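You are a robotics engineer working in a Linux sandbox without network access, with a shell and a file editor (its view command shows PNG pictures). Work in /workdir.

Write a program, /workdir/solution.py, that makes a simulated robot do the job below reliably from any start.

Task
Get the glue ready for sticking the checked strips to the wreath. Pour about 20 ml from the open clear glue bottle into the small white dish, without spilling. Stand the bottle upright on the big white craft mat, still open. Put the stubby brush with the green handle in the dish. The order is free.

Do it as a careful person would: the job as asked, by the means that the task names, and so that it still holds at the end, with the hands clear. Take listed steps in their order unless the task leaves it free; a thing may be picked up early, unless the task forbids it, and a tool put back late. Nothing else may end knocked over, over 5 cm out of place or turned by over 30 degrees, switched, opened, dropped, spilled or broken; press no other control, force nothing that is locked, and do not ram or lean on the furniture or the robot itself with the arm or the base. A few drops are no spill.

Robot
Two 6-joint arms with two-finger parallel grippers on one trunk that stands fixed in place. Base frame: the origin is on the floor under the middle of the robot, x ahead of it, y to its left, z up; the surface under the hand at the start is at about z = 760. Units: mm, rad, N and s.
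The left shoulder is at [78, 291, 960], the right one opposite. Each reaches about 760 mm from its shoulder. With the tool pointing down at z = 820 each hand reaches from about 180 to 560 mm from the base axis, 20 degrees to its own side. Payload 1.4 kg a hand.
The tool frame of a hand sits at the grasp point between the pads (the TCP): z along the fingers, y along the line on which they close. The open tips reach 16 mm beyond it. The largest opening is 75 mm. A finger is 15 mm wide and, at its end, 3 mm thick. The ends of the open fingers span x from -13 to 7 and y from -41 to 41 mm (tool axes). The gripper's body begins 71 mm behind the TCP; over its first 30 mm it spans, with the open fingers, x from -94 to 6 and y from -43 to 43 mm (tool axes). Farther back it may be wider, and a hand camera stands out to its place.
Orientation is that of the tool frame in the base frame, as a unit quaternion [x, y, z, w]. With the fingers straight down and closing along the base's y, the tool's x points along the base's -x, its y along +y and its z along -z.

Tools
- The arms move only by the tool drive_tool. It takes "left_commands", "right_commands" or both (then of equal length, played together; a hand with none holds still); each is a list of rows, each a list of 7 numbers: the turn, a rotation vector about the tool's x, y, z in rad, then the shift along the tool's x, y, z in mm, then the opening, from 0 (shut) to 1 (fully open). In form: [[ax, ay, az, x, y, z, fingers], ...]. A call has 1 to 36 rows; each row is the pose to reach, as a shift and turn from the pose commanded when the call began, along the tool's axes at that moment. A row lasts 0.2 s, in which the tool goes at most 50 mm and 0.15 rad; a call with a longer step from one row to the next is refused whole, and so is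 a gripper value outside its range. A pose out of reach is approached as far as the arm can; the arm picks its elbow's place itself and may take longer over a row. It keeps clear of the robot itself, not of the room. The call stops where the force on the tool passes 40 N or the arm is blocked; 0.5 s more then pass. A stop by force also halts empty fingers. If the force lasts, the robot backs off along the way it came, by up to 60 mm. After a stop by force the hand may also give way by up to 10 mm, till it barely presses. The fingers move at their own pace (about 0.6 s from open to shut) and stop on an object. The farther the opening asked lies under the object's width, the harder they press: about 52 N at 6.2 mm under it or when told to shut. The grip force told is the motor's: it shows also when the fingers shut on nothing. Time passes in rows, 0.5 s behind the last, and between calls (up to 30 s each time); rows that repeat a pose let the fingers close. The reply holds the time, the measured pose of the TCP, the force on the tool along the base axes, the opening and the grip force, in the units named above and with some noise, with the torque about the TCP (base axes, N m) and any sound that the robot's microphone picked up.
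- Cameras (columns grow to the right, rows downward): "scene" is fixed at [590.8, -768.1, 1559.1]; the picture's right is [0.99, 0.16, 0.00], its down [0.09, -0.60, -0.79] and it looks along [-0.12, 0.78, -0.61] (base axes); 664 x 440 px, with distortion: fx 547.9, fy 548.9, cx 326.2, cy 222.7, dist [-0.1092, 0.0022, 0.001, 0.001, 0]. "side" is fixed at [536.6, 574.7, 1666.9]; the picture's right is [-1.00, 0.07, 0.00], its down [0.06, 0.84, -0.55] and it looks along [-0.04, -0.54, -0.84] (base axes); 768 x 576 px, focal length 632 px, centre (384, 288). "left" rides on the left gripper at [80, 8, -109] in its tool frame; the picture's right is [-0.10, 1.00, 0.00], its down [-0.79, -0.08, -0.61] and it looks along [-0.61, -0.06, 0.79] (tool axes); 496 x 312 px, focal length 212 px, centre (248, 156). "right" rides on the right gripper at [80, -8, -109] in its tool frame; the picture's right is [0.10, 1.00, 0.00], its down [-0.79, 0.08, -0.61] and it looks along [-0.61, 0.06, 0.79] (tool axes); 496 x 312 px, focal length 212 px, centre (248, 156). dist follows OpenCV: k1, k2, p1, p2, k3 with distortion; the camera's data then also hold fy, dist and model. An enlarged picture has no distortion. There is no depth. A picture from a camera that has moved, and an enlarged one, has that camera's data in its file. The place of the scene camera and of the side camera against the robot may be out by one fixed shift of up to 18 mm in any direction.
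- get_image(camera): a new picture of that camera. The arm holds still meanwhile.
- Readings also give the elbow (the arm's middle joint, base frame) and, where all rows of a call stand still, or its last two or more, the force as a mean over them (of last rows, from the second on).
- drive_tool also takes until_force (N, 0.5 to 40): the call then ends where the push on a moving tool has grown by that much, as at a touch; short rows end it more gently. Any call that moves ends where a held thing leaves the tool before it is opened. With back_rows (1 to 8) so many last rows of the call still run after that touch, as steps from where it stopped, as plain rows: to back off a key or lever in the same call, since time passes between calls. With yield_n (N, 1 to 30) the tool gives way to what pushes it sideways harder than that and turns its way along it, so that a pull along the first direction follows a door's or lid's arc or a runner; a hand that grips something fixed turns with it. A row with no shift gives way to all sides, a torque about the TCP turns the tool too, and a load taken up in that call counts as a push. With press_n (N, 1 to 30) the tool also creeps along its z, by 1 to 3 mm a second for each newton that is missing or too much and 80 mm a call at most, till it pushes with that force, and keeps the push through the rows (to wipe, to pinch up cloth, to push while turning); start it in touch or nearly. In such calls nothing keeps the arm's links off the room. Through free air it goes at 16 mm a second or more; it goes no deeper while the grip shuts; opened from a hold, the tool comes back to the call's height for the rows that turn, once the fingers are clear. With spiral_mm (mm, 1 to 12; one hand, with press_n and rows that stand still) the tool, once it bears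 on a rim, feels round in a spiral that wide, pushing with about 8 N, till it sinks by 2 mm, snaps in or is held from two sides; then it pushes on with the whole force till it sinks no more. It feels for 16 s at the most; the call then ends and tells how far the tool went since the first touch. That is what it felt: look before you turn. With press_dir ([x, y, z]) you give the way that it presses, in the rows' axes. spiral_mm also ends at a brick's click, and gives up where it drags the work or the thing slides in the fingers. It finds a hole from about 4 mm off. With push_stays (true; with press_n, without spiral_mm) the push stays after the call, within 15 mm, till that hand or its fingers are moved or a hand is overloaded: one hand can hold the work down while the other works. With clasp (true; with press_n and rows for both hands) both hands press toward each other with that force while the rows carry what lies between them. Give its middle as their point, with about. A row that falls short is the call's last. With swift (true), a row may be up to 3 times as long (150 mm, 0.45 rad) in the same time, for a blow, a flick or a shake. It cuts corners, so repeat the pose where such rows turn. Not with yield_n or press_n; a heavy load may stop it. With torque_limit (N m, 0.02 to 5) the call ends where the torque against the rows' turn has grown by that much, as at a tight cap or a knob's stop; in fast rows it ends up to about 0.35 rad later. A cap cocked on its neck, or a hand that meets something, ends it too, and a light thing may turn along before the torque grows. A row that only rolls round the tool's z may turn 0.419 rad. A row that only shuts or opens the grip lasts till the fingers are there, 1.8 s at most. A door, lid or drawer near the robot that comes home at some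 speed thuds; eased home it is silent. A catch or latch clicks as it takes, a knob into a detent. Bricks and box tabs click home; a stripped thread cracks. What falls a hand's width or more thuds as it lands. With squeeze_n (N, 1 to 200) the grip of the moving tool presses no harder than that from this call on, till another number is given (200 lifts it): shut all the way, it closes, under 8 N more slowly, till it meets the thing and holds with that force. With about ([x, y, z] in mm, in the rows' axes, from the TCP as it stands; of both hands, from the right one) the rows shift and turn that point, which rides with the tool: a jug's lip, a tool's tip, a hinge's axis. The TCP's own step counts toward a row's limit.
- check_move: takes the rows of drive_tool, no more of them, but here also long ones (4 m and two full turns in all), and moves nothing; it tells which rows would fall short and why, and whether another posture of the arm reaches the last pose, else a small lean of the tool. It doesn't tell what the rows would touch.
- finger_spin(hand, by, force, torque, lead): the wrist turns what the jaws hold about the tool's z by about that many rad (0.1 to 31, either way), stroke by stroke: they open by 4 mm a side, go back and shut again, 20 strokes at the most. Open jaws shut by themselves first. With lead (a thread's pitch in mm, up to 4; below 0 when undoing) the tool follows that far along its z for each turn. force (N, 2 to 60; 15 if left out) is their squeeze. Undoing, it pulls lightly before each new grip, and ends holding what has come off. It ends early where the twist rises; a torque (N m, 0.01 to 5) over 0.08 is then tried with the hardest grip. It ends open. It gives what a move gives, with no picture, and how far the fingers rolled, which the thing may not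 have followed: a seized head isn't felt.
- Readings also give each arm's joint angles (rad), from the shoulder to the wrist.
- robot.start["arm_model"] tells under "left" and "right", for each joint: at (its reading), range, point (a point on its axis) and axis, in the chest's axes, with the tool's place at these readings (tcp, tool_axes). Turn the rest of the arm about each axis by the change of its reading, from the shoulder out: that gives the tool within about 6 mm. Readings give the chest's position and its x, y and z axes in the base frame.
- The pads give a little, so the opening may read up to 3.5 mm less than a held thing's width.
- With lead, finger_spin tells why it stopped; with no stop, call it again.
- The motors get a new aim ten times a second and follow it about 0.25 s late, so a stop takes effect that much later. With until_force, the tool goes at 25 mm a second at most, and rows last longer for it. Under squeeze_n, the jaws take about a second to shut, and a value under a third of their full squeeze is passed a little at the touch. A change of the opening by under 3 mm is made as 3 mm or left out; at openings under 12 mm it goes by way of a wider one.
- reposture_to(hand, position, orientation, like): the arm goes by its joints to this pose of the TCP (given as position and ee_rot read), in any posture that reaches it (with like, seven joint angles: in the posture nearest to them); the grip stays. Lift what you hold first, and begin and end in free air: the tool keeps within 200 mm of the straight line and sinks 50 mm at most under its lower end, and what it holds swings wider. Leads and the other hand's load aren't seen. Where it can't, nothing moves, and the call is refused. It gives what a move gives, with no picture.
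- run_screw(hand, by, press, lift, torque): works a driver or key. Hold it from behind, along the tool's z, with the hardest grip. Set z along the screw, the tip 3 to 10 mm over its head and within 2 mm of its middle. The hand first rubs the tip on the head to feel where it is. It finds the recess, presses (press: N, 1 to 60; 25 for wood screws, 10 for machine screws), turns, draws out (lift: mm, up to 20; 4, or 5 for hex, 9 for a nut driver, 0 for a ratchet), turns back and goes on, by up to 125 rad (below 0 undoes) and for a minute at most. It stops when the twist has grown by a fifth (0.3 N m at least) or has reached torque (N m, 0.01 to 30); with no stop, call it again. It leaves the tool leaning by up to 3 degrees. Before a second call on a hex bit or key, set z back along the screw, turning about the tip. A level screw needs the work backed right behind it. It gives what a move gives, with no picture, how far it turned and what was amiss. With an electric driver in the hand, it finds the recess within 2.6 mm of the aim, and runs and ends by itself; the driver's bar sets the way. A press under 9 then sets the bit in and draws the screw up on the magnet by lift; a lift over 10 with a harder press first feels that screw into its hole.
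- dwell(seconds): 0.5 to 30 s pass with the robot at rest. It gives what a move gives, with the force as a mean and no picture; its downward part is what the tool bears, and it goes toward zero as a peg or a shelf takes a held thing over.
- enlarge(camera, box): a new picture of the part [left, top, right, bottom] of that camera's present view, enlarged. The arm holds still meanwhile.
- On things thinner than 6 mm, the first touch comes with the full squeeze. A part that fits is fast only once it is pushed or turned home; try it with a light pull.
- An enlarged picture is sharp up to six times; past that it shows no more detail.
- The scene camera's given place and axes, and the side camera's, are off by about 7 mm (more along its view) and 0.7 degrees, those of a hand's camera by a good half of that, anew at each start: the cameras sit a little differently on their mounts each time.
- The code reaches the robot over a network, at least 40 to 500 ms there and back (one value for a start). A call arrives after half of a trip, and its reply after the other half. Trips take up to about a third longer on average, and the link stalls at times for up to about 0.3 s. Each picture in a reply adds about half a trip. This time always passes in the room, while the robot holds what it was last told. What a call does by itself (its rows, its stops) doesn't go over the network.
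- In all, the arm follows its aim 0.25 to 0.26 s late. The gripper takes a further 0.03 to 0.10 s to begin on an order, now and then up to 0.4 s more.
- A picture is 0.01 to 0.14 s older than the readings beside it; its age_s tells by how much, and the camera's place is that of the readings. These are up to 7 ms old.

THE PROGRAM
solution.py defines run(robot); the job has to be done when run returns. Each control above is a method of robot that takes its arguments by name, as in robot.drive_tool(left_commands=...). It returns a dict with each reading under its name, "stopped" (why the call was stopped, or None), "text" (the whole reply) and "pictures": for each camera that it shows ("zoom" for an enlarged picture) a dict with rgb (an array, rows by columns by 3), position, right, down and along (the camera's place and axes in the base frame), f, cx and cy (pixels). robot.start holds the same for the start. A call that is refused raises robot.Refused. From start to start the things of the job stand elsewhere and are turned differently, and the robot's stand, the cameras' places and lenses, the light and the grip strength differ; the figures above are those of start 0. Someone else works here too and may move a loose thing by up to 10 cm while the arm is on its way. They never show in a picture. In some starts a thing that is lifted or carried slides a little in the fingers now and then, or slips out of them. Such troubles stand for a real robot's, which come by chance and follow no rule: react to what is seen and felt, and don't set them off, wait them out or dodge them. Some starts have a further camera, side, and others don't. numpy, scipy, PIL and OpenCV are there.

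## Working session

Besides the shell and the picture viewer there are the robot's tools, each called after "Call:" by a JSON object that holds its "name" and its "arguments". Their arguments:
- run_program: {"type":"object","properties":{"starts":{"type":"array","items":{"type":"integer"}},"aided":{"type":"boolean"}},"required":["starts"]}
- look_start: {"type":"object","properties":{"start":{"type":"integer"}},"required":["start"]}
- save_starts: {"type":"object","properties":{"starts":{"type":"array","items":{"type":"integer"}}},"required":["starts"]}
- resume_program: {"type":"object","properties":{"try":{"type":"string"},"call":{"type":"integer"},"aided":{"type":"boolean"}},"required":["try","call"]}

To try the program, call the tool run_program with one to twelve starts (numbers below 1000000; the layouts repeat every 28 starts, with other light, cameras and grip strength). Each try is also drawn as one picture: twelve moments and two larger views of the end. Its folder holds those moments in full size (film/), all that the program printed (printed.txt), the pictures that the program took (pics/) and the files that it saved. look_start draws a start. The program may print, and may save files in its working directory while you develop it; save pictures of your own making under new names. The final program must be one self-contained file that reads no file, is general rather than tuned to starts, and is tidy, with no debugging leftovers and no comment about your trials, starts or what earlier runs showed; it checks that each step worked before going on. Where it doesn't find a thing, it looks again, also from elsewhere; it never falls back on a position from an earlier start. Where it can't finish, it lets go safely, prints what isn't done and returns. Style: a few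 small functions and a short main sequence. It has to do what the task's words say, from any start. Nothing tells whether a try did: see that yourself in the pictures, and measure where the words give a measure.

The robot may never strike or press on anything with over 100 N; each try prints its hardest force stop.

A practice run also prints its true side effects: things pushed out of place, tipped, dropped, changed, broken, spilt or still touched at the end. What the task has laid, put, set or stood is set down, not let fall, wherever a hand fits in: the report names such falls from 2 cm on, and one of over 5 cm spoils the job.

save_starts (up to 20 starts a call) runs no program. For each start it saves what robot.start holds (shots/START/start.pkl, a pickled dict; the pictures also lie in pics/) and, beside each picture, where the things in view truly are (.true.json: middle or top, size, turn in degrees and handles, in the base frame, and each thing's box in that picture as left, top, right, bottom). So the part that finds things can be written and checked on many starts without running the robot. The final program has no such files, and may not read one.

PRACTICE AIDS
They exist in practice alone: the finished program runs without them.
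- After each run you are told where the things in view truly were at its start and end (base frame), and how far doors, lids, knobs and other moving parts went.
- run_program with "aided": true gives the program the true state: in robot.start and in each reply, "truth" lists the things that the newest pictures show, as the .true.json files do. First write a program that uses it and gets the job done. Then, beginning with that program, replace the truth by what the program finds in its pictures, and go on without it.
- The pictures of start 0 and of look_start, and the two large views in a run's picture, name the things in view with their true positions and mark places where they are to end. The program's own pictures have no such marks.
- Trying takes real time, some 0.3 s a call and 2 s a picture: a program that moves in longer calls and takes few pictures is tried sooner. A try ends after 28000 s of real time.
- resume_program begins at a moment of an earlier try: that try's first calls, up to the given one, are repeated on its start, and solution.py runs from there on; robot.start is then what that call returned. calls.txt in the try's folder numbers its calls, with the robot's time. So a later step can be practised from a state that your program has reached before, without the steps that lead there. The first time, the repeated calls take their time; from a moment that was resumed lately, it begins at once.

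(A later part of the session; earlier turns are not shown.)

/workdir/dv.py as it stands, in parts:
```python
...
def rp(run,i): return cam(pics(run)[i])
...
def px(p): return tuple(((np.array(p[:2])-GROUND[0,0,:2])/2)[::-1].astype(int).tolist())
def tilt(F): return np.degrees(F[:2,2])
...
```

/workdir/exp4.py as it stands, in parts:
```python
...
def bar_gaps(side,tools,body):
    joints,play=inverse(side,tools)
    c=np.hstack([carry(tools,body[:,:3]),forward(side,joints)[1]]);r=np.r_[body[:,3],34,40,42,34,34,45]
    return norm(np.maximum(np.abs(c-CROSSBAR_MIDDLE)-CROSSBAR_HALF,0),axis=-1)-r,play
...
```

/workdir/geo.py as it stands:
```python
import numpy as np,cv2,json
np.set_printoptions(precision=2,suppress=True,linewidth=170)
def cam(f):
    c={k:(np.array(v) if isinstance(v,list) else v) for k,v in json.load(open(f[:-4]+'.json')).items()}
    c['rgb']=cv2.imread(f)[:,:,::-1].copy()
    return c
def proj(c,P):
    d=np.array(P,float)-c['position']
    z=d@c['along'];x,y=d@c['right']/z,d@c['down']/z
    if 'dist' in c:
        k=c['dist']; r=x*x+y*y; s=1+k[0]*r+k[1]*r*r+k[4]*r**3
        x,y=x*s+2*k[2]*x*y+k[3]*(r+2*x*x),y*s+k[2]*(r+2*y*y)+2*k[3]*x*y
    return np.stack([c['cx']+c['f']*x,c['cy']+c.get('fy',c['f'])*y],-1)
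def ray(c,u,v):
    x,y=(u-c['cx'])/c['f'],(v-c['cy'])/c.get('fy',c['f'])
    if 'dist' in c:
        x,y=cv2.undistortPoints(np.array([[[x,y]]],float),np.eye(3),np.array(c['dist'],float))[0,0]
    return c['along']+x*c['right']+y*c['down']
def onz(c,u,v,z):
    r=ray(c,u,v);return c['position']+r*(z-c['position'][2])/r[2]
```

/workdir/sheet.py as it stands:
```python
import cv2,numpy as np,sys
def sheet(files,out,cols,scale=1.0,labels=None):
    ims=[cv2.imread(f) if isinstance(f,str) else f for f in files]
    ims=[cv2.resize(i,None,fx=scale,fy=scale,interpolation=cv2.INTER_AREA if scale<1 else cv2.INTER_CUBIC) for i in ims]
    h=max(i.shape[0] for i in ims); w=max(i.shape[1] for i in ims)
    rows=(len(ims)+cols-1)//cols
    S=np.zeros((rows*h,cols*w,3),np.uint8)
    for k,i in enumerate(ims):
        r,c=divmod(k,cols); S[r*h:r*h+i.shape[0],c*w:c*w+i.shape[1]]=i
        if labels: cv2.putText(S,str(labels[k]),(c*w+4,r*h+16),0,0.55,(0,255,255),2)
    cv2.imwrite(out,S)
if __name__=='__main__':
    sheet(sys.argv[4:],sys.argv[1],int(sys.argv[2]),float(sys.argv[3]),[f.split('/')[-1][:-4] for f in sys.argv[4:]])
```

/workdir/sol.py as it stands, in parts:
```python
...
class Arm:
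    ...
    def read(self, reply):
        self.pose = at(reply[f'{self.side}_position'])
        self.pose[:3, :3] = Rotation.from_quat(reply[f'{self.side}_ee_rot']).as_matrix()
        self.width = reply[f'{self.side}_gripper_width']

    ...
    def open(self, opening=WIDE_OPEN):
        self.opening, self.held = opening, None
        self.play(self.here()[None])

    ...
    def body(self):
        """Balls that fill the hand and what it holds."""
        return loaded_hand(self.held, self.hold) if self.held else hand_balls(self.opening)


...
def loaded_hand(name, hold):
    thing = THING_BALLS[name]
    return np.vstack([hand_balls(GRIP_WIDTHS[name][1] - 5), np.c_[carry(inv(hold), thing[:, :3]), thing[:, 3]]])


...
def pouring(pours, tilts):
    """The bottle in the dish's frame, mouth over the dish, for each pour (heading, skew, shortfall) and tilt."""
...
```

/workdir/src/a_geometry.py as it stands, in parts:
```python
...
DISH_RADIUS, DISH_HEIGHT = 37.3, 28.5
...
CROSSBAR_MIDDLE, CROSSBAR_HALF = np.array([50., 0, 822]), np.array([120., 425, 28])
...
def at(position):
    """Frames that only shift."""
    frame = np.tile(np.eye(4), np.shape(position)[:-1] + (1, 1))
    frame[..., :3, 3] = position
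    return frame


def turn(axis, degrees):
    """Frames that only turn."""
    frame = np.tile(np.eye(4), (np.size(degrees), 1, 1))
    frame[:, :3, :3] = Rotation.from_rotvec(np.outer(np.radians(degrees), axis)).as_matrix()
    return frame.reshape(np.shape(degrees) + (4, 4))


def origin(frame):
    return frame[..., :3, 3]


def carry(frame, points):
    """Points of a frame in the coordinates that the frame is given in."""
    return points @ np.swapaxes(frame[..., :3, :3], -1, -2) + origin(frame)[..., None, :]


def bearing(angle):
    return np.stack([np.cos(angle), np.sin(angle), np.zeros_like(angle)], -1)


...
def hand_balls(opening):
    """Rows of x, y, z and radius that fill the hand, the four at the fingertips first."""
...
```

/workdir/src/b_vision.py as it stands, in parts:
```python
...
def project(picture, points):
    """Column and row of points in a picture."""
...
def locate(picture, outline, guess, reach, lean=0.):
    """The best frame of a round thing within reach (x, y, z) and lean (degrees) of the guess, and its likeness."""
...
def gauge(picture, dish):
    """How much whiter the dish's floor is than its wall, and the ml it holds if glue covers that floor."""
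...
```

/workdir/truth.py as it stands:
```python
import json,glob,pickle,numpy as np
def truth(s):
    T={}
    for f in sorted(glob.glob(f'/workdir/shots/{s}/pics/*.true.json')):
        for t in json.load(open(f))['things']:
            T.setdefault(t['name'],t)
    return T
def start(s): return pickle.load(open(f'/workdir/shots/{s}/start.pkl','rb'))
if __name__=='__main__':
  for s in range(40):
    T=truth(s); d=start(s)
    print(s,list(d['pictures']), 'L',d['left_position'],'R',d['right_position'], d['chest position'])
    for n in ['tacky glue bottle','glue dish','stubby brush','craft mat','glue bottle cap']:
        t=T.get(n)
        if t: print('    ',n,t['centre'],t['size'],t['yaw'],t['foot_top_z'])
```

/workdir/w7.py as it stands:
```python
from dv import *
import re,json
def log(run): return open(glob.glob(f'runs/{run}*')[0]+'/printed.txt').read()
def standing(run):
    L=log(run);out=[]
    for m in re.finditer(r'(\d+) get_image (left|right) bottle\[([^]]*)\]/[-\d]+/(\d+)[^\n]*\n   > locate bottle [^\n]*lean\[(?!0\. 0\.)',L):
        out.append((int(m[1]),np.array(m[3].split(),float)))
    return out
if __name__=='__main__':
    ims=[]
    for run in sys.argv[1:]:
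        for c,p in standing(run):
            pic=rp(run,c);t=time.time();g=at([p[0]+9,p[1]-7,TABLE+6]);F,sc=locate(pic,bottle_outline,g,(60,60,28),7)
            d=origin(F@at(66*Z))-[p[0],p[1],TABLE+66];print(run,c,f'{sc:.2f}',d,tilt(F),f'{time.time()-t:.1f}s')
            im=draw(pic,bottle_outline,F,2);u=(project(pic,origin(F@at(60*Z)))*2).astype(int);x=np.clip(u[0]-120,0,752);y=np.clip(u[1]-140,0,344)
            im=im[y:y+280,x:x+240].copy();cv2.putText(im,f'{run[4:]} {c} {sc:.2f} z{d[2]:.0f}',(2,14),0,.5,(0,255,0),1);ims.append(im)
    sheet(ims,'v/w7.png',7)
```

Call:
{"name": "run_program", "arguments": {"starts": [20]}}

```text
start 20: the program ran to its end; ended at 272 s after 903 calls; force stops 0; side effects: none; picture: runs/012_start20/film.png
truly, at the start (base frame, mm): tacky glue bottle middle [386.0, -240.0, 818.0], turned 61.0 degrees; glue dish middle [378.0, -46.0, 775.0], turned -22.0 degrees; craft mat middle [733.0, 52.0, 761.0], turned -90.0 degrees; stubby brush middle [384.0, -164.0, 767.0], turned -6.0 degrees; glue bottle cap middle [300.0, -280.0, 779.0], turned -90.0 degrees; spring clamp middle [443.0, 205.0, 765.0], turned -75.0 degrees; glue stick middle [523.0, -348.0, 774.0], slid to 0.0 (shut 0.0, open 60.0); fifth clamp jaw middle [455.0, 212.0, 765.0], turned to -0.0 degrees (shut 0.0, open 34.0); spring clamp middle [463.0, 270.0, 765.0], turned -24.0 degrees; fourth clamp jaw middle [465.0, 283.0, 765.0], turned to -0.0 degrees (shut 0.0, open 34.0); glue gun middle [636.0, -382.0, 774.0], turned 6.0 degrees; spring clamp middle [456.0, 323.0, 765.0], turned 22.0 degrees; third clamp jaw middle [448.0, 334.0, 765.0], turned to -0.0 degrees (shut 0.0, open 34.0); glue gun trigger middle [616.0, -377.0,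 774.0], turned to -0.0 degrees (shut 0.0, open 17.0); clear ruler middle [673.0, -247.0, 763.0], turned -85.0 degrees; spring clamp middle [462.0, 379.0, 765.0], turned -12.0 degrees
truly, at the end (base frame, mm): tacky glue bottle middle [386.0, -240.0, 818.0], turned 61.0 degrees; glue dish middle [378.0, -46.0, 775.0], turned -22.0 degrees; craft mat middle [733.0, 52.0, 761.0], turned -90.0 degrees; stubby brush middle [384.0, -164.0, 767.0], turned -6.0 degrees; glue bottle cap middle [300.0, -280.0, 779.0], turned -90.0 degrees; sponge middle [460.0, -725.0, 776.0]; glue stick middle [523.0, -348.0, 774.0], slid to 0.0 (shut 0.0, open 60.0); glue gun switch middle [574.0, -427.0, 789.0], slid to -0.0 (shut 0.0, open 6.0); glue gun middle [636.0, -382.0, 774.0], turned 6.0 degrees; glue gun trigger middle [616.0, -377.0, 774.0], turned to -0.0 degrees (shut 0.0, open 17.0)
truly, parts that move: glue stick slides from 0 (shut) to 60 (open) mm: 0 at the start, 0 to 0 on the way, 0 at the end; fifth clamp jaw turns from 0 (shut) to 34 (open) degrees: -0 at the start, -0 to -0 on the way, -0 at the end; fourth clamp jaw turns from 0 (shut) to 34 (open) degrees: -0 at the start, -0 to -0 on the way, -0 at the end; third clamp jaw turns from 0 (shut) to 34 (open) degrees: -0 at the start, -0 to -0 on the way, -0 at the end; glue gun trigger turns from 0 (shut) to 17 (open) degrees: -0 at the start, -0 to -0 on the way, -0 at the end; glue gun switch slides from 0 (shut) to 6 (open) mm: -0 at the start, -0 to -0 on the way, -0 at the end
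900 (75, 2, 'every row is in reach')
```

```bash
cd /workdir && cat > w9.py <<'EOF'
from dv import *
import json,re,collections
exec(open('exp4.py').read().split('def run')[0])
D=json.load(open('runs/012_start20/checks.json'))
print(collections.Counter(re.sub(r'[\d.]+','N',d[3])[:120] for d in D).most_common(8))
ok=[d for d in D if d[3].startswith('every')];bad=[d for d in D if f"row {d[2]} (row {d[2]}: the arm would meet" in d[3]]
def G(ds): return np.array([bar_gaps('right',np.array(d[0])[None],hand_balls(d[1]))[0][0] for d in ds])
go,gb=G(ok),G(bad);short=np.array([float(re.search(r'short by ([\d.]+) mm',d[3])[1]) for d in bad])
names=['tip']*2+['f2']*2+['f3']*2+['f4']*2+['f5']*2+['f6']*2+['b1']*2+['b2']*2+['mot','br1','br2','cam','hand','hand2','wrist','fa','fa','elbow']
for n in dict.fromkeys(names):
    io=[names[i]==n for i in go.argmin(1)];ib=[names[i]==n for i in gb.argmin(1)]
    if sum(io)+sum(ib): print(n,'ok',sum(io),np.percentile(go.min(1)[io],[0,10,50]) if sum(io) else '','bad',sum(ib),np.percentile(gb.min(1)[ib],[50,90,100]) if sum(ib) else '')
print('min gap per ball among ok',dict(zip(names,go.min(0).round())))
EOF
python3 w9.py
```

```text
[('every row is in reach', 412), ("right hand would fall short: row N (row N: the arm would meet the robot's body; short by N mm and N rad; no clear postur", 356), ("right hand would fall short: row N, N (row N: the arm would meet the robot's body; short by N mm and N rad; no clear pos", 118), ("right hand would fall short: row N (row N: the arm would meet the robot's body; short by N mm and N rad; another posture", 7), ("right hand would fall short: row N, N (row N: the arm would meet the robot's body; short by N mm and N rad; another post", 4), ('right hand would fall short: row N (row N: joint N at its end (N is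 at the shoulder); short by N mm and N rad; no clear ', 2), ('right hand would fall short: row N, N (row N: joint N at its end (N is at the shoulder); short by N mm and N rad; anothe', 1)]
tip ok 75 [-7.    6.01 22.92] bad 161 [ 0.87 18.74 31.59]
f2 ok 52 [-5.62  1.47 25.64] bad 102 [-13.    -6.53  12.37]
f3 ok 71 [-6.25  8.8  26.48] bad 16 [-7.08  3.19 27.77]
f4 ok 15 [-0.35  3.58 25.31] bad 5 [-14.45   4.47   9.61]
f5 ok 9 [ 2.12  9.69 24.98] bad 10 [-13.    -8.52  -8.22]
f6 ok 44 [-3.72  7.62 28.58] bad 39 [-12.     2.18  12.94]
b1 ok 9 [ 2.52  8.91 22.16] bad 5 [-10.1    9.41  11.11]
b2 ok 4 [ 5.72 11.3  28.3 ] bad 5 [-12.65   2.08  11.83]
mot ok 3 [17.7  23.41 46.22] bad 0 
br1 ok 1 [13.32 13.32 13.32] bad 0 
cam ok 121 [-11.87   2.04  24.21] bad 19 [-8.03  1.79  8.07]
hand ok 6 [ 5.6  22.85 42.71] bad 1 [-9.55 -9.55 -9.55]
wrist ok 2 [26.91 27.05 27.61] bad 0 
min gap per ball among ok {'tip': np.float64(-7.0), 'f2': np.float64(-1.0), 'f3': np.float64(-1.0), 'f4': np.float64(2.0), 'f5': np.float64(2.0), 'f6': np.float64(3.0), 'b1': np.float64(11.0), 'b2': np.float64(8.0), 'mot': np.float64(16.0), 'br1': np.float64(7.0), 'br2': np.float64(8.0), 'cam': np.float64(-12.0), 'hand': np.float64(6.0), 'hand2': np.float64(44.0), 'wrist': np.float64(27.0), 'fa': np.float64(163.0), 'elbow': np.float64(172.0)}
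```

```bash
cd /workdir && cat >> w9.py <<'EOF'
print()
from scipy.optimize import minimize
To=np.array([d[0] for d in ok]);Tb=np.array([d[0] for d in bad])
T=np.concatenate([To,Tb]);y=np.r_[np.ones(len(To)),-np.ones(len(Tb))];op=np.array([d[1] for d in ok+bad])
base=np.r_[go.min(1),gb.min(1)]
for i in np.argsort(-gb.min(1))[:14]: print(origin(Tb[i]).round(),'z',Tb[i][:3,2].round(1),'x',Tb[i][:3,0].round(1),gb[i].min().round(),names[gb[i].argmin()],'short',short[i],bad[i][1])
def sd(c,mid=CROSSBAR_MIDDLE,half=CROSSBAR_HALF):
    o=np.abs(c-mid)-half;return norm(np.maximum(o,0),axis=-1)+np.minimum(o.max(-1),0)
def gap(p):
    balls=p[:-3].reshape(-1,4);half=CROSSBAR_HALF+p[-3:]
    c=carry(T,np.vstack([balls[:,:3],balls[:,:3]*[1,-1,1]]));return (sd(c,half=half)-np.r_[balls[:,3],balls[:,3]]).min(1)
def loss(p): return np.logaddexp(0,-y*gap(p)/2).mean()
p=np.array([[0,0,0,45],[-30,0,-50,45],[-60,0,-80,40],[88,0,-118,20],[0,0,-110,30]],float).ravel();p=np.r_[p,0,0,0];p[1:-3:4]=5
r=minimize(loss,p,method='BFGS');print(r.fun,(y*gap(r.x)<0).sum(),'\n',r.x[:-3].reshape(-1,4).round(),r.x[-3:])
print('old misclassified',(y*base<0).sum())
EOF
python3 w9.py | tail -23
```

```text
min gap per ball among ok {'tip': np.float64(-7.0), 'f2': np.float64(-1.0), 'f3': np.float64(-1.0), 'f4': np.float64(2.0), 'f5': np.float64(2.0), 'f6': np.float64(3.0), 'b1': np.float64(11.0), 'b2': np.float64(8.0), 'mot': np.float64(16.0), 'br1': np.float64(7.0), 'br2': np.float64(8.0), 'cam': np.float64(-12.0), 'hand': np.float64(6.0), 'hand2': np.float64(44.0), 'wrist': np.float64(27.0), 'fa': np.float64(163.0), 'elbow': np.float64(172.0)}

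[ 69. 213. 899.] z [-0.6  0.5 -0.6] x [ 0.6 -0.2 -0.8] 32.0 tip short 14.0 50
[ 152. -254.  894.] z [ 0.2 -0.3 -0.9] x [-0.6  0.8 -0.3] 29.0 tip short 34.0 50
[ 192. -464.  878.] z [ 0.8 -0.2 -0.6] x [ 0.1  1.  -0.2] 28.0 f3 short 64.0 75
[ 130. -364.  895.] z [ 0.1 -0.1 -1. ] x [-0.6  0.8 -0.1] 28.0 tip short 72.0 75
[ 172. -141.  898.] z [ 0.4  0.1 -0.9] x [-0.6 -0.7 -0.4] 27.0 tip short 17.0 50
[ 152. -332.  894.] z [-0.1 -0.1 -1. ] x [ 0.4  0.9 -0.1] 27.0 tip short 22.0 50
[ 127. -271.  898.] z [ 0.1 -0.4 -0.9] x [-0.4 -0.9  0.3] 24.0 tip short 46.0 50
[  91. -363.  893.] z [ 0. -0. -1.] x [-0.9 -0.4 -0. ] 24.0 tip short 60.0 75
[  52. -421.  891.] z [-0.2 -0.7 -0.7] x [ 0.4  0.6 -0.7] 23.0 tip short 87.0 75
[ 172. -266.  898.] z [ 0.7 -0.1 -0.7] x [-0.4  0.7 -0.5] 23.0 tip short 83.0 50
[  87. -403.  893.] z [ 0.4 -0.4 -0.8] x [-0.7  0.4 -0.6] 23.0 tip short 77.0 75
[ 127. -191.  897.] z [-0.2  0.2 -1. ] x [-0.7 -0.7  0. ] 23.0 tip short 33.0 50
[ 176. -427.  874.] z [ 0.4 -0.  -0.9] x [-0.5  0.8 -0.2] 22.0 tip short 59.0 75
[  58. -166.  895.] z [-0.   0.3 -1. ] x [-0.9  0.3  0.1] 21.0 tip short 58.0 50
0.1953765091501444 49 
 [[  -2.   33.    1.   35.]
 [ -16.   17.  -72.   60.]
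 [ -60.   32.  -78.   55.]
 [  87.  -10. -119.   20.]
 [  -3.    9. -121.   33.]] [-30.42  -5.11   3.5 ]
old misclassified 134
```

```bash
cd /workdir && cat > w10.py <<'EOF'
from dv import *
import json,re
from scipy.optimize import minimize
D=json.load(open('runs/012_start20/checks.json'))
ok=[d for d in D if d[3].startswith('every')];bad=[d for d in D if f"short: row {d[2]} (row {d[2]}: the arm would meet" in d[3] and d[2]==2]
T=np.array([d[0] for d in ok+bad]);y=np.r_[np.ones(len(ok)),-np.ones(len(bad))];op=np.array([d[1] for d in ok+bad])
def sd(c,half=CROSSBAR_HALF):
    o=np.abs(c-CROSSBAR_MIDDLE)-half;return norm(np.maximum(o,0),axis=-1)+np.minimum(o.max(-1),0)
def gaps(o):
    out=[]
    for t,w in zip(T,op):
        b=hand_balls(o or w);g=sd(carry(t,b[:,:3]))-b[:,3];out.append(np.r_[g[:16].reshape(8,2).min(1),g[16:]])
    return np.array(out)
for o in (None,75,50):
    g=gaps(o);r=minimize(lambda m:np.logaddexp(0,-y*(g-m).min(1)/2).mean()+1e-5*m@m,np.zeros(12));print(o,round(r.fun,3),(y*(g-r.x).min(1)<0).sum(),len(y),r.x.round())
g=(gaps(None)-minimize(lambda m,g=gaps(None):np.logaddexp(0,-y*(g-m).min(1)/2).mean()+1e-5*m@m,np.zeros(12)).x).min(1)
for i in np.argsort(y*g)[:10]: print(y[i],origin(T[i]).round(),'z',T[i][:3,2].round(1),'x',T[i][:3,0].round(1),g[i].round(),op[i],(ok+bad)[i][3][70:110])
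EOF
python3 w10.py
```

```text
None 0.442 70 618 [10. -0.  1.  0. -0.  6.  5. -1.  4. -0. -0. -4.]
75 0.527 81 618 [  7.  -1.  -4. -10.  -1.   2.   4.  13.   6.  -0.  -0.  -4.]
50 0.496 77 618 [11.  9.  4. -1.  1.  1.  3. 12.  2. -0.  1. -4.]
-1.0 [ 192. -464.  878.] z [ 0.8 -0.2 -0.6] x [ 0.1  1.  -0.2] 27.0 75 t's body; short by 64.0 mm and 0.0 rad; 
-1.0 [ 69. 213. 899.] z [-0.6  0.5 -0.6] x [ 0.6 -0.2 -0.8] 22.0 50 t's body; short by 14.0 mm and 0.0 rad; 
-1.0 [ 130. -364.  895.] z [ 0.1 -0.1 -1. ] x [-0.6  0.8 -0.1] 18.0 75 t's body; short by 72.0 mm and 0.0 rad; 
1.0 [ 196. -374.  835.] z [-0.7 -0.4 -0.6] x [-0.1  0.8 -0.5] -18.0 50 
-1.0 [ 172. -141.  898.] z [ 0.4  0.1 -0.9] x [-0.6 -0.7 -0.4] 17.0 50 t's body; short by 17.0 mm and 0.0 rad; 
1.0 [ 196. -242.  833.] z [-0.8 -0.1 -0.6] x [-0.1  1.  -0.1] -16.0 50 
-1.0 [  52. -421.  891.] z [-0.2 -0.7 -0.7] x [ 0.4  0.6 -0.7] 14.0 75 t's body; short by 87.0 mm and 0.0 rad; 
1.0 [ 199. -269.  836.] z [-0.3 -0.  -1. ] x [-0.4 -0.9  0.2] -14.0 50 
-1.0 [ 172. -266.  898.] z [ 0.7 -0.1 -0.7] x [-0.4  0.7 -0.5] 13.0 50 t's body; short by 83.0 mm and 0.0 rad; 
-1.0 [  87. -403.  893.] z [ 0.4 -0.4 -0.8] x [-0.7  0.4 -0.6] 13.0 75 t's body; short by 77.0 mm and 0.0 rad; 
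```

```bash
cd /workdir && cat >> w10.py <<'EOF'
print()
for o in (None,75,50):
    B=np.array([hand_balls(o or w) for w in op]);C=np.einsum('nij,nkj->nki',T[:,:3,:3],B[...,:3])+origin(T)[:,None]
    grp=np.r_[np.repeat(np.arange(8),2),8,9,10,11]
    def G(p):
        half=CROSSBAR_HALF+[p[0],p[1],p[2]/2];q=np.abs(C-CROSSBAR_MIDDLE-[0,0,p[2]/2])-half
        return (norm(np.maximum(q,0),axis=-1)+np.minimum(q.max(-1),0)-B[...,3]-np.r_[p[3:],np.zeros(12)][:12][grp]).min(1)
    for n in (3,4,15):
        r=minimize(lambda p:np.logaddexp(0,-y*G(p)/2).mean()+1e-4*p[3:]@p[3:],np.zeros(n));print(o,round(r.fun,3),(y*G(r.x)<0).sum(),r.x.round())
EOF
python3 w10.py | tail -9
```

```text
None 0.391 63 [-8. 10.  9.]
None 0.321 64 [-11.   8.   5.   9.]
None 0.24 49 [-11.  10.  12.   5.   2.  -4.  -0.  -1.  -2.   7.   8.   1.  -4.  -1. -12.]
75 0.412 67 [-13.  10.   8.]
75 0.361 79 [-16.  10.   3.   8.]
75 0.293 57 [-17.  11.  10.   5.   3.  -5.  -3.   3.   0.  10.   3.   2.  -3.  -0. -12.]
50 0.445 74 [-8. 14. 10.]
50 0.378 68 [-10.  14.   5.  10.]
50 0.272 55 [-10.  14.  14.   5.   4.  -4.   2.   0.  -2.   8.   6.   0.  -4.  -1. -15.]
```

```bash
cd /workdir && cat > w11.py <<'EOF'
from dv import *
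s=start(3);side='right';p=s['pictures'][side];T=at(s[side+'_position']);T[:3,:3]=Rotation.from_quat(s[side+'_ee_rot']).as_matrix()
cam_={**p,'position':(inv(T)@[*p['position'],1])[:3],**{k:T[:3,:3].T@p[k] for k in('right','down','along')}}
rim=DISH_RADIUS*bearing(np.radians(np.arange(0,360,10)))+DISH_HEIGHT*Z
def view(tool,body):
    pts=carry(inv(tool),rim);px=project(cam_,pts);ins=((px>4)&(px<[492,308])).all(-1)
    ray=pts-cam_['position'];L=norm(ray,axis=-1);u=ray/L[:,None];c=body[:,:3]-cam_['position']
    t=np.clip(u@c.T,0,L[:,None]);d=norm(t[...,None]*u[:,None]-c,axis=-1)-body[:,3]
    far=norm(c,axis=1)>70
    return ins.mean(),(ins&(d[:,far].min(1)>0)).mean(),px[:,1].min()
for pitch in(42,50,58):
    hold=at(66*Z)@turn(Y,90+pitch)@turn(Z,180);body=loaded_hand('bottle',hold)
    for skew in(-40,-20,0,20,40):
        print(pitch,skew,*['%d: %.2f/%.2f(%3.0f) '%(t,*view((pouring(np.array([[0,skew,0.]]),[t])@hold)[0,0],body)) for t in(35,40,46,52,58,66)])
EOF
python3 w11.py
```

```text
42 -40 35: 1.00/0.81( 70)  40: 1.00/1.00( 58)  46: 1.00/1.00( 44)  52: 1.00/1.00( 30)  58: 1.00/1.00( 19)  66: 1.00/1.00(  7) 
42 -20 35: 1.00/0.81( 53)  40: 1.00/0.92( 39)  46: 1.00/1.00( 23)  52: 1.00/1.00(  9)  58: 0.86/0.86( -3)  66: 0.81/0.81(-13) 
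42 0 35: 1.00/0.78( 45)  40: 1.00/0.94( 30)  46: 1.00/1.00( 13)  52: 0.86/0.86( -2)  58: 0.78/0.78(-13)  66: 0.72/0.72(-24) 
42 20 35: 1.00/0.83( 47)  40: 1.00/1.00( 31)  46: 1.00/1.00( 14)  52: 0.86/0.86( -1)  58: 0.81/0.81(-12)  66: 0.75/0.75(-23) 
42 40 35: 1.00/0.97( 58)  40: 1.00/1.00( 44)  46: 1.00/1.00( 28)  52: 1.00/1.00( 13)  58: 0.92/0.92(  1)  66: 0.81/0.81(-11) 
50 -40 35: 1.00/1.00( 55)  40: 1.00/1.00( 42)  46: 1.00/1.00( 29)  52: 1.00/1.00( 18)  58: 1.00/1.00(  9)  66: 0.92/0.92(  2) 
50 -20 35: 1.00/1.00( 36)  40: 1.00/1.00( 21)  46: 1.00/1.00(  5)  52: 0.81/0.81( -8)  58: 0.78/0.78(-16)  66: 0.75/0.75(-22) 
50 0 35: 1.00/1.00( 27)  40: 1.00/1.00( 10)  46: 0.83/0.83( -6)  52: 0.72/0.72(-20)  58: 0.72/0.72(-28)  66: 0.69/0.69(-34) 
50 20 35: 1.00/1.00( 29)  40: 1.00/1.00( 12)  46: 0.83/0.83( -5)  52: 0.75/0.75(-19)  58: 0.72/0.72(-27)  66: 0.69/0.69(-33) 
50 40 35: 1.00/1.00( 42)  40: 1.00/1.00( 27)  46: 1.00/1.00( 12)  52: 0.89/0.89( -2)  58: 0.81/0.81(-10)  66: 0.78/0.78(-17) 
58 -40 35: 1.00/1.00( 39)  40: 1.00/1.00( 26)  46: 1.00/1.00( 14)  52: 1.00/1.00(  5)  58: 0.92/0.92(  1)  66: 0.89/0.89( -2) 
58 -20 35: 1.00/1.00( 18)  40: 0.89/0.89(  1)  46: 0.78/0.78(-13)  52: 0.72/0.72(-24)  58: 0.72/0.72(-28)  66: 0.72/0.72(-28) 
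58 0 35: 1.00/1.00(  7)  40: 0.78/0.78(-11)  46: 0.67/0.67(-27)  52: 0.67/0.67(-39)  58: 0.67/0.67(-43)  66: 0.67/0.67(-41) 
58 20 35: 1.00/1.00(  9)  40: 0.81/0.81( -9)  46: 0.69/0.69(-25)  52: 0.67/0.67(-37)  58: 0.67/0.67(-40)  66: 0.67/0.67(-39) 
58 40 35: 1.00/1.00( 24)  40: 1.00/1.00(  9)  46: 0.83/0.83( -5)  52: 0.75/0.75(-16)  58: 0.75/0.75(-20)  66: 0.78/0.78(-21) 
```

```bash
cd /workdir && cat > w12.py <<'EOF'
from w7 import *
for run in sys.argv[1:]:
    L=log(run)
    for m in re.finditer(r'(\d+) get_image (left|right) [^\n]*\n   > locate dish \S+ \[([^]]*)\][^\n]*\n   > offset[^\n]*\n   > locate neck',L):
        c=int(m[1]);pic=rp(run,c);g=at(np.array(m[3].split(),float));out=f'{run} {c}'
        for lean in(7,3):
            F,sc=locate(pic,dish_outline,g,(20,20,20),lean);w,v=gauge(pic,F);out+=f' | {sc:.2f} {origin(F@at(28.5*Z)).round(1)} lean{tilt(F).round(1)} w{w:.2f} v{v:4.1f}'
        print(out)
EOF
python3 w12.py 010 011_start18 011_start4 011_start9 | sed -E 's/ +/ /g'
```

```text
010 21 | 1.30 [377.6 -41.3 797.7] lean[-2.1 1.2] w0.05 v 0.0 | 1.27 [377.6 -41.2 797.8] lean[-1.9 1.3] w0.05 v 0.0
010 23 | 1.23 [377.5 -41.2 798.2] lean[-1.6 1.6] w0.06 v 0.0 | 1.21 [377.5 -41.4 797.9] lean[-1.7 0.8] w0.06 v 0.0
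010 25 | 1.25 [377.7 -42.1 797.3] lean[-2.7 1.5] w0.08 v 0.0 | 1.21 [377.7 -42.1 797.4] lean[-2.4 1.6] w0.08 v 0.0
010 27 | 1.19 [379. -41.9 797.8] lean[-0.4 0.9] w0.06 v 0.0 | 1.18 [378.9 -41.9 797.7] lean[-0.6 0.7] w0.06 v 0.0
010 29 | 1.21 [378.5 -42.2 797.8] lean[-1.6 1.9] w0.06 v 0.0 | 1.19 [378.5 -42.2 797.7] lean[-1.5 1.5] w0.06 v 0.0
010 31 | 1.22 [378.2 -42.5 797.4] lean[-3.4 1.4] w0.06 v 0.0 | 1.19 [378.5 -42.4 797.7] lean[-1.9 1.2] w0.06 v 0.0
010 33 | 1.25 [377.5 -42.3 797.4] lean[-3.7 1.4] w0.07 v 0.0 | 1.23 [377.9 -42.4 798. ] lean[-1.4 0.6] w0.06 v 0.0
010 35 | 1.23 [377.6 -41.4 797.1] lean[-2.6 1.3] w0.03 v 0.0 | 1.22 [378.5 -41.2 797.2] lean[-0.4 0.7] w0.02 v 0.0
010 37 | 1.27 [377.4 -41.6 797.4] lean[-1.9 0.5] w0.08 v 0.0 | 1.26 [377.4 -41.6 797.6] lean[-1.6 0.6] w0.08 v 0.0
010 39 | 1.22 [377.8 -41.9 797.6] lean[-1.8 0.7] w0.06 v 0.0 | 1.21 [377.7 -42.1 797.8] lean[-1.1 0.5] w0.06 v 0.0
010 41 | 1.23 [377.1 -40.9 797.9] lean[-2. 1.7] w0.40 v 0.6 | 1.20 [377.2 -41. 797.7] lean[-1.7 0.8] w0.39 v 1.1
010 43 | 1.23 [377.1 -41.2 797.3] lean[-3.6 1.6] w0.47 v 3.7 | 1.17 [377.9 -41.3 797.7] lean[-1. 0.5] w0.46 v 3.7
010 45 | 1.16 [377.7 -42.2 797.7] lean[-1.3 -0.5] w0.49 v13.3 | 1.15 [377.8 -42.1 797.9] lean[-0.9 -0.2] w0.48 v13.3
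010 47 | 1.23 [377.8 -42.1 797.1] lean[-3.6 1.1] w0.48 v14.4 | 1.17 [377.9 -42. 797.3] lean[-3. 1.5] w0.48 v14.4
010 49 | 1.21 [379.7 -42.3 797.4] lean[-0.3 0.3] w0.47 v20.3 | 1.21 [379.7 -42.3 797.4] lean[-0.3 0.3] w0.47 v20.3
011_start18 25 | 1.25 [ 348.7 -183.4 787.5] lean[-1. 3.9] w-0.11 v 0.0 | 1.21 [ 348.9 -183.5 786.9] lean[-0.3 2.4] w-0.11 v 0.0
011_start18 27 | 1.29 [ 349. -186.3 788.4] lean[-2.1 0.9] w-0.12 v 0.0 | 1.28 [ 349.7 -187.1 788.4] lean[ 0.4 -0.2] w-0.10 v 0.0
011_start18 29 | 1.26 [ 349.2 -185.1 788.1] lean[-0.5 2.4] w-0.12 v 0.0 | 1.24 [ 349.3 -184.8 787.6] lean[-0.3 1.6] w-0.13 v 0.0
011_start18 31 | 1.34 [ 349.7 -187.1 788.4] lean[ 0.3 -0.1] w-0.17 v 0.0 | 1.34 [ 349.7 -187.1 788.4] lean[ 0.3 -0.1] w-0.17 v 0.0
011_start18 33 | 1.31 [ 349.6 -185.9 788.3] lean[-0.4 1.4] w-0.13 v 0.0 | 1.30 [ 349.7 -186.3 788.7] lean[-0.3 1.1] w-0.13 v 0.0
011_start18 35 | 1.34 [ 349.3 -186.8 788.4] lean[-0.6 0.1] w0.25 v 1.9 | 1.33 [ 349.3 -186.7 788.4] lean[-0.6 0.3] w0.25 v 1.9
011_start18 37 | 1.35 [ 349.6 -187.1 788.5] lean[-0. 0.] w0.25 v 3.7 | 1.35 [ 349.6 -187. 788.5] lean[ 0.1 -0. ] w0.25 v 3.2
011_start18 39 | 1.31 [ 349.6 -185.3 788.1] lean[-0.3 2. ] w0.30 v13.3 | 1.29 [ 349.6 -185.1 787.8] lean[-0.2 1.8] w0.30 v13.3
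011_start18 41 | 1.33 [ 349.4 -185.6 788.1] lean[-0.8 1.6] w0.24 v17.9 | 1.33 [ 349.4 -185.6 787.9] lean[-0.8 0.8] w0.24 v17.9
011_start18 43 | 1.29 [ 348.9 -183.5 787.3] lean[-1.2 3.7] w0.25 v20.3 | 1.27 [ 349.9 -186.6 788.2] lean[1.1 0.4] w0.25 v20.3
011_start4 21 | 1.38 [427.8 -2.6 787.1] lean[2.2 0.4] w-0.13 v 0.0 | 1.36 [427.5 -2.6 787.3] lean[1.4 0.4] w-0.14 v 0.0
011_start4 23 | 1.37 [427.5 -3. 787.4] lean[0.4 0.2] w-0.13 v 0.0 | 1.37 [427.5 -2.9 787.4] lean[0.4 0.2] w-0.13 v 0.0
011_start4 25 | 1.40 [427.7 -2.6 787.1] lean[1.9 0.4] w-0.13 v 0.0 | 1.39 [427.5 -2.5 786.8] lean[1.3 0.2] w-0.13 v 0.0
011_start4 27 | 1.40 [427.8 -2.6 786.5] lean[2.6 0. ] w-0.13 v 0.0 | 1.37 [428. -2.7 786.9] lean[2.2 0.3] w-0.13 v 0.0
011_start4 29 | 1.34 [427.3 -2.1 786.3] lean[ 0.6 -0.2] w-0.13 v 0.0 | 1.34 [427.3 -2.1 786.4] lean[ 0.6 -0.1] w-0.13 v 0.0
011_start4 31 | 1.38 [427.8 -2.4 786.6] lean[1.4 0. ] w0.29 v 4.2 | 1.37 [427.8 -2.4 786.7] lean[1.2 0. ] w0.29 v 4.2
011_start4 33 | 1.40 [427.2 -2.5 786.6] lean[0.5 0.3] w0.31 v13.3 | 1.40 [427.2 -2.5 786.6] lean[0.6 0.2] w0.31 v13.3
011_start4 35 | 1.32 [427.5 -2.5 787.2] lean[0.3 0.5] w0.32 v17.3 | 1.32 [427.5 -2.5 787.1] lean[0.3 0.4] w0.32 v17.3
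011_start4 37 | 1.38 [427.8 -2.5 786.7] lean[1.9 0.1] w0.29 v19.7 | 1.37 [427.9 -2.6 787.1] lean[1.3 0.4] w0.29 v19.7
011_start9 22 | 1.25 [217.1 163.1 790.6] lean[ 3.2 -3.1] w-0.26 v 0.0 | 1.17 [217.2 165.2 790.6] lean[2.6 0. ] w-0.25 v 0.0
011_start9 24 | 1.31 [214.9 165.7 791.9] lean[ 1.5 -1.6] w-0.16 v 0.0 | 1.30 [214.7 165.9 791.7] lean[ 0.7 -0.5] w-0.16 v 0.0
011_start9 26 | 1.22 [214.4 167.8 792.5] lean[2.5 0.1] w0.11 v 0.0 | 1.19 [214.7 168.4 793.3] lean[ 2.2 -0.2] w0.11 v 0.0
011_start9 28 | 1.26 [214.1 168.8 792.8] lean[1.1 1.1] w0.23 v10.6 | 1.25 [214.1 169.1 793.3] lean[1.1 0.5] w0.23 v11.1
011_start9 30 | 1.33 [214.2 165.6 791.4] lean[ 1.8 -1.5] w0.24 v12.7 | 1.31 [214. 166.1 791.6] lean[ 1.5 -0.9] w0.24 v12.7
011_start9 32 | 1.32 [214. 168.4 792.5] lean[1.8 1.2] w0.25 v17.3 | 1.30 [213.7 166.5 792. ] lean[ 1.3 -0.9] w0.24 v17.3
011_start9 34 | 1.32 [215.1 167.4 792.3] lean[3.1 0. ] w0.25 v24.8 | 1.28 [215.1 167.5 792.6] lean[ 3. -0.3] w0.25 v24.8
```

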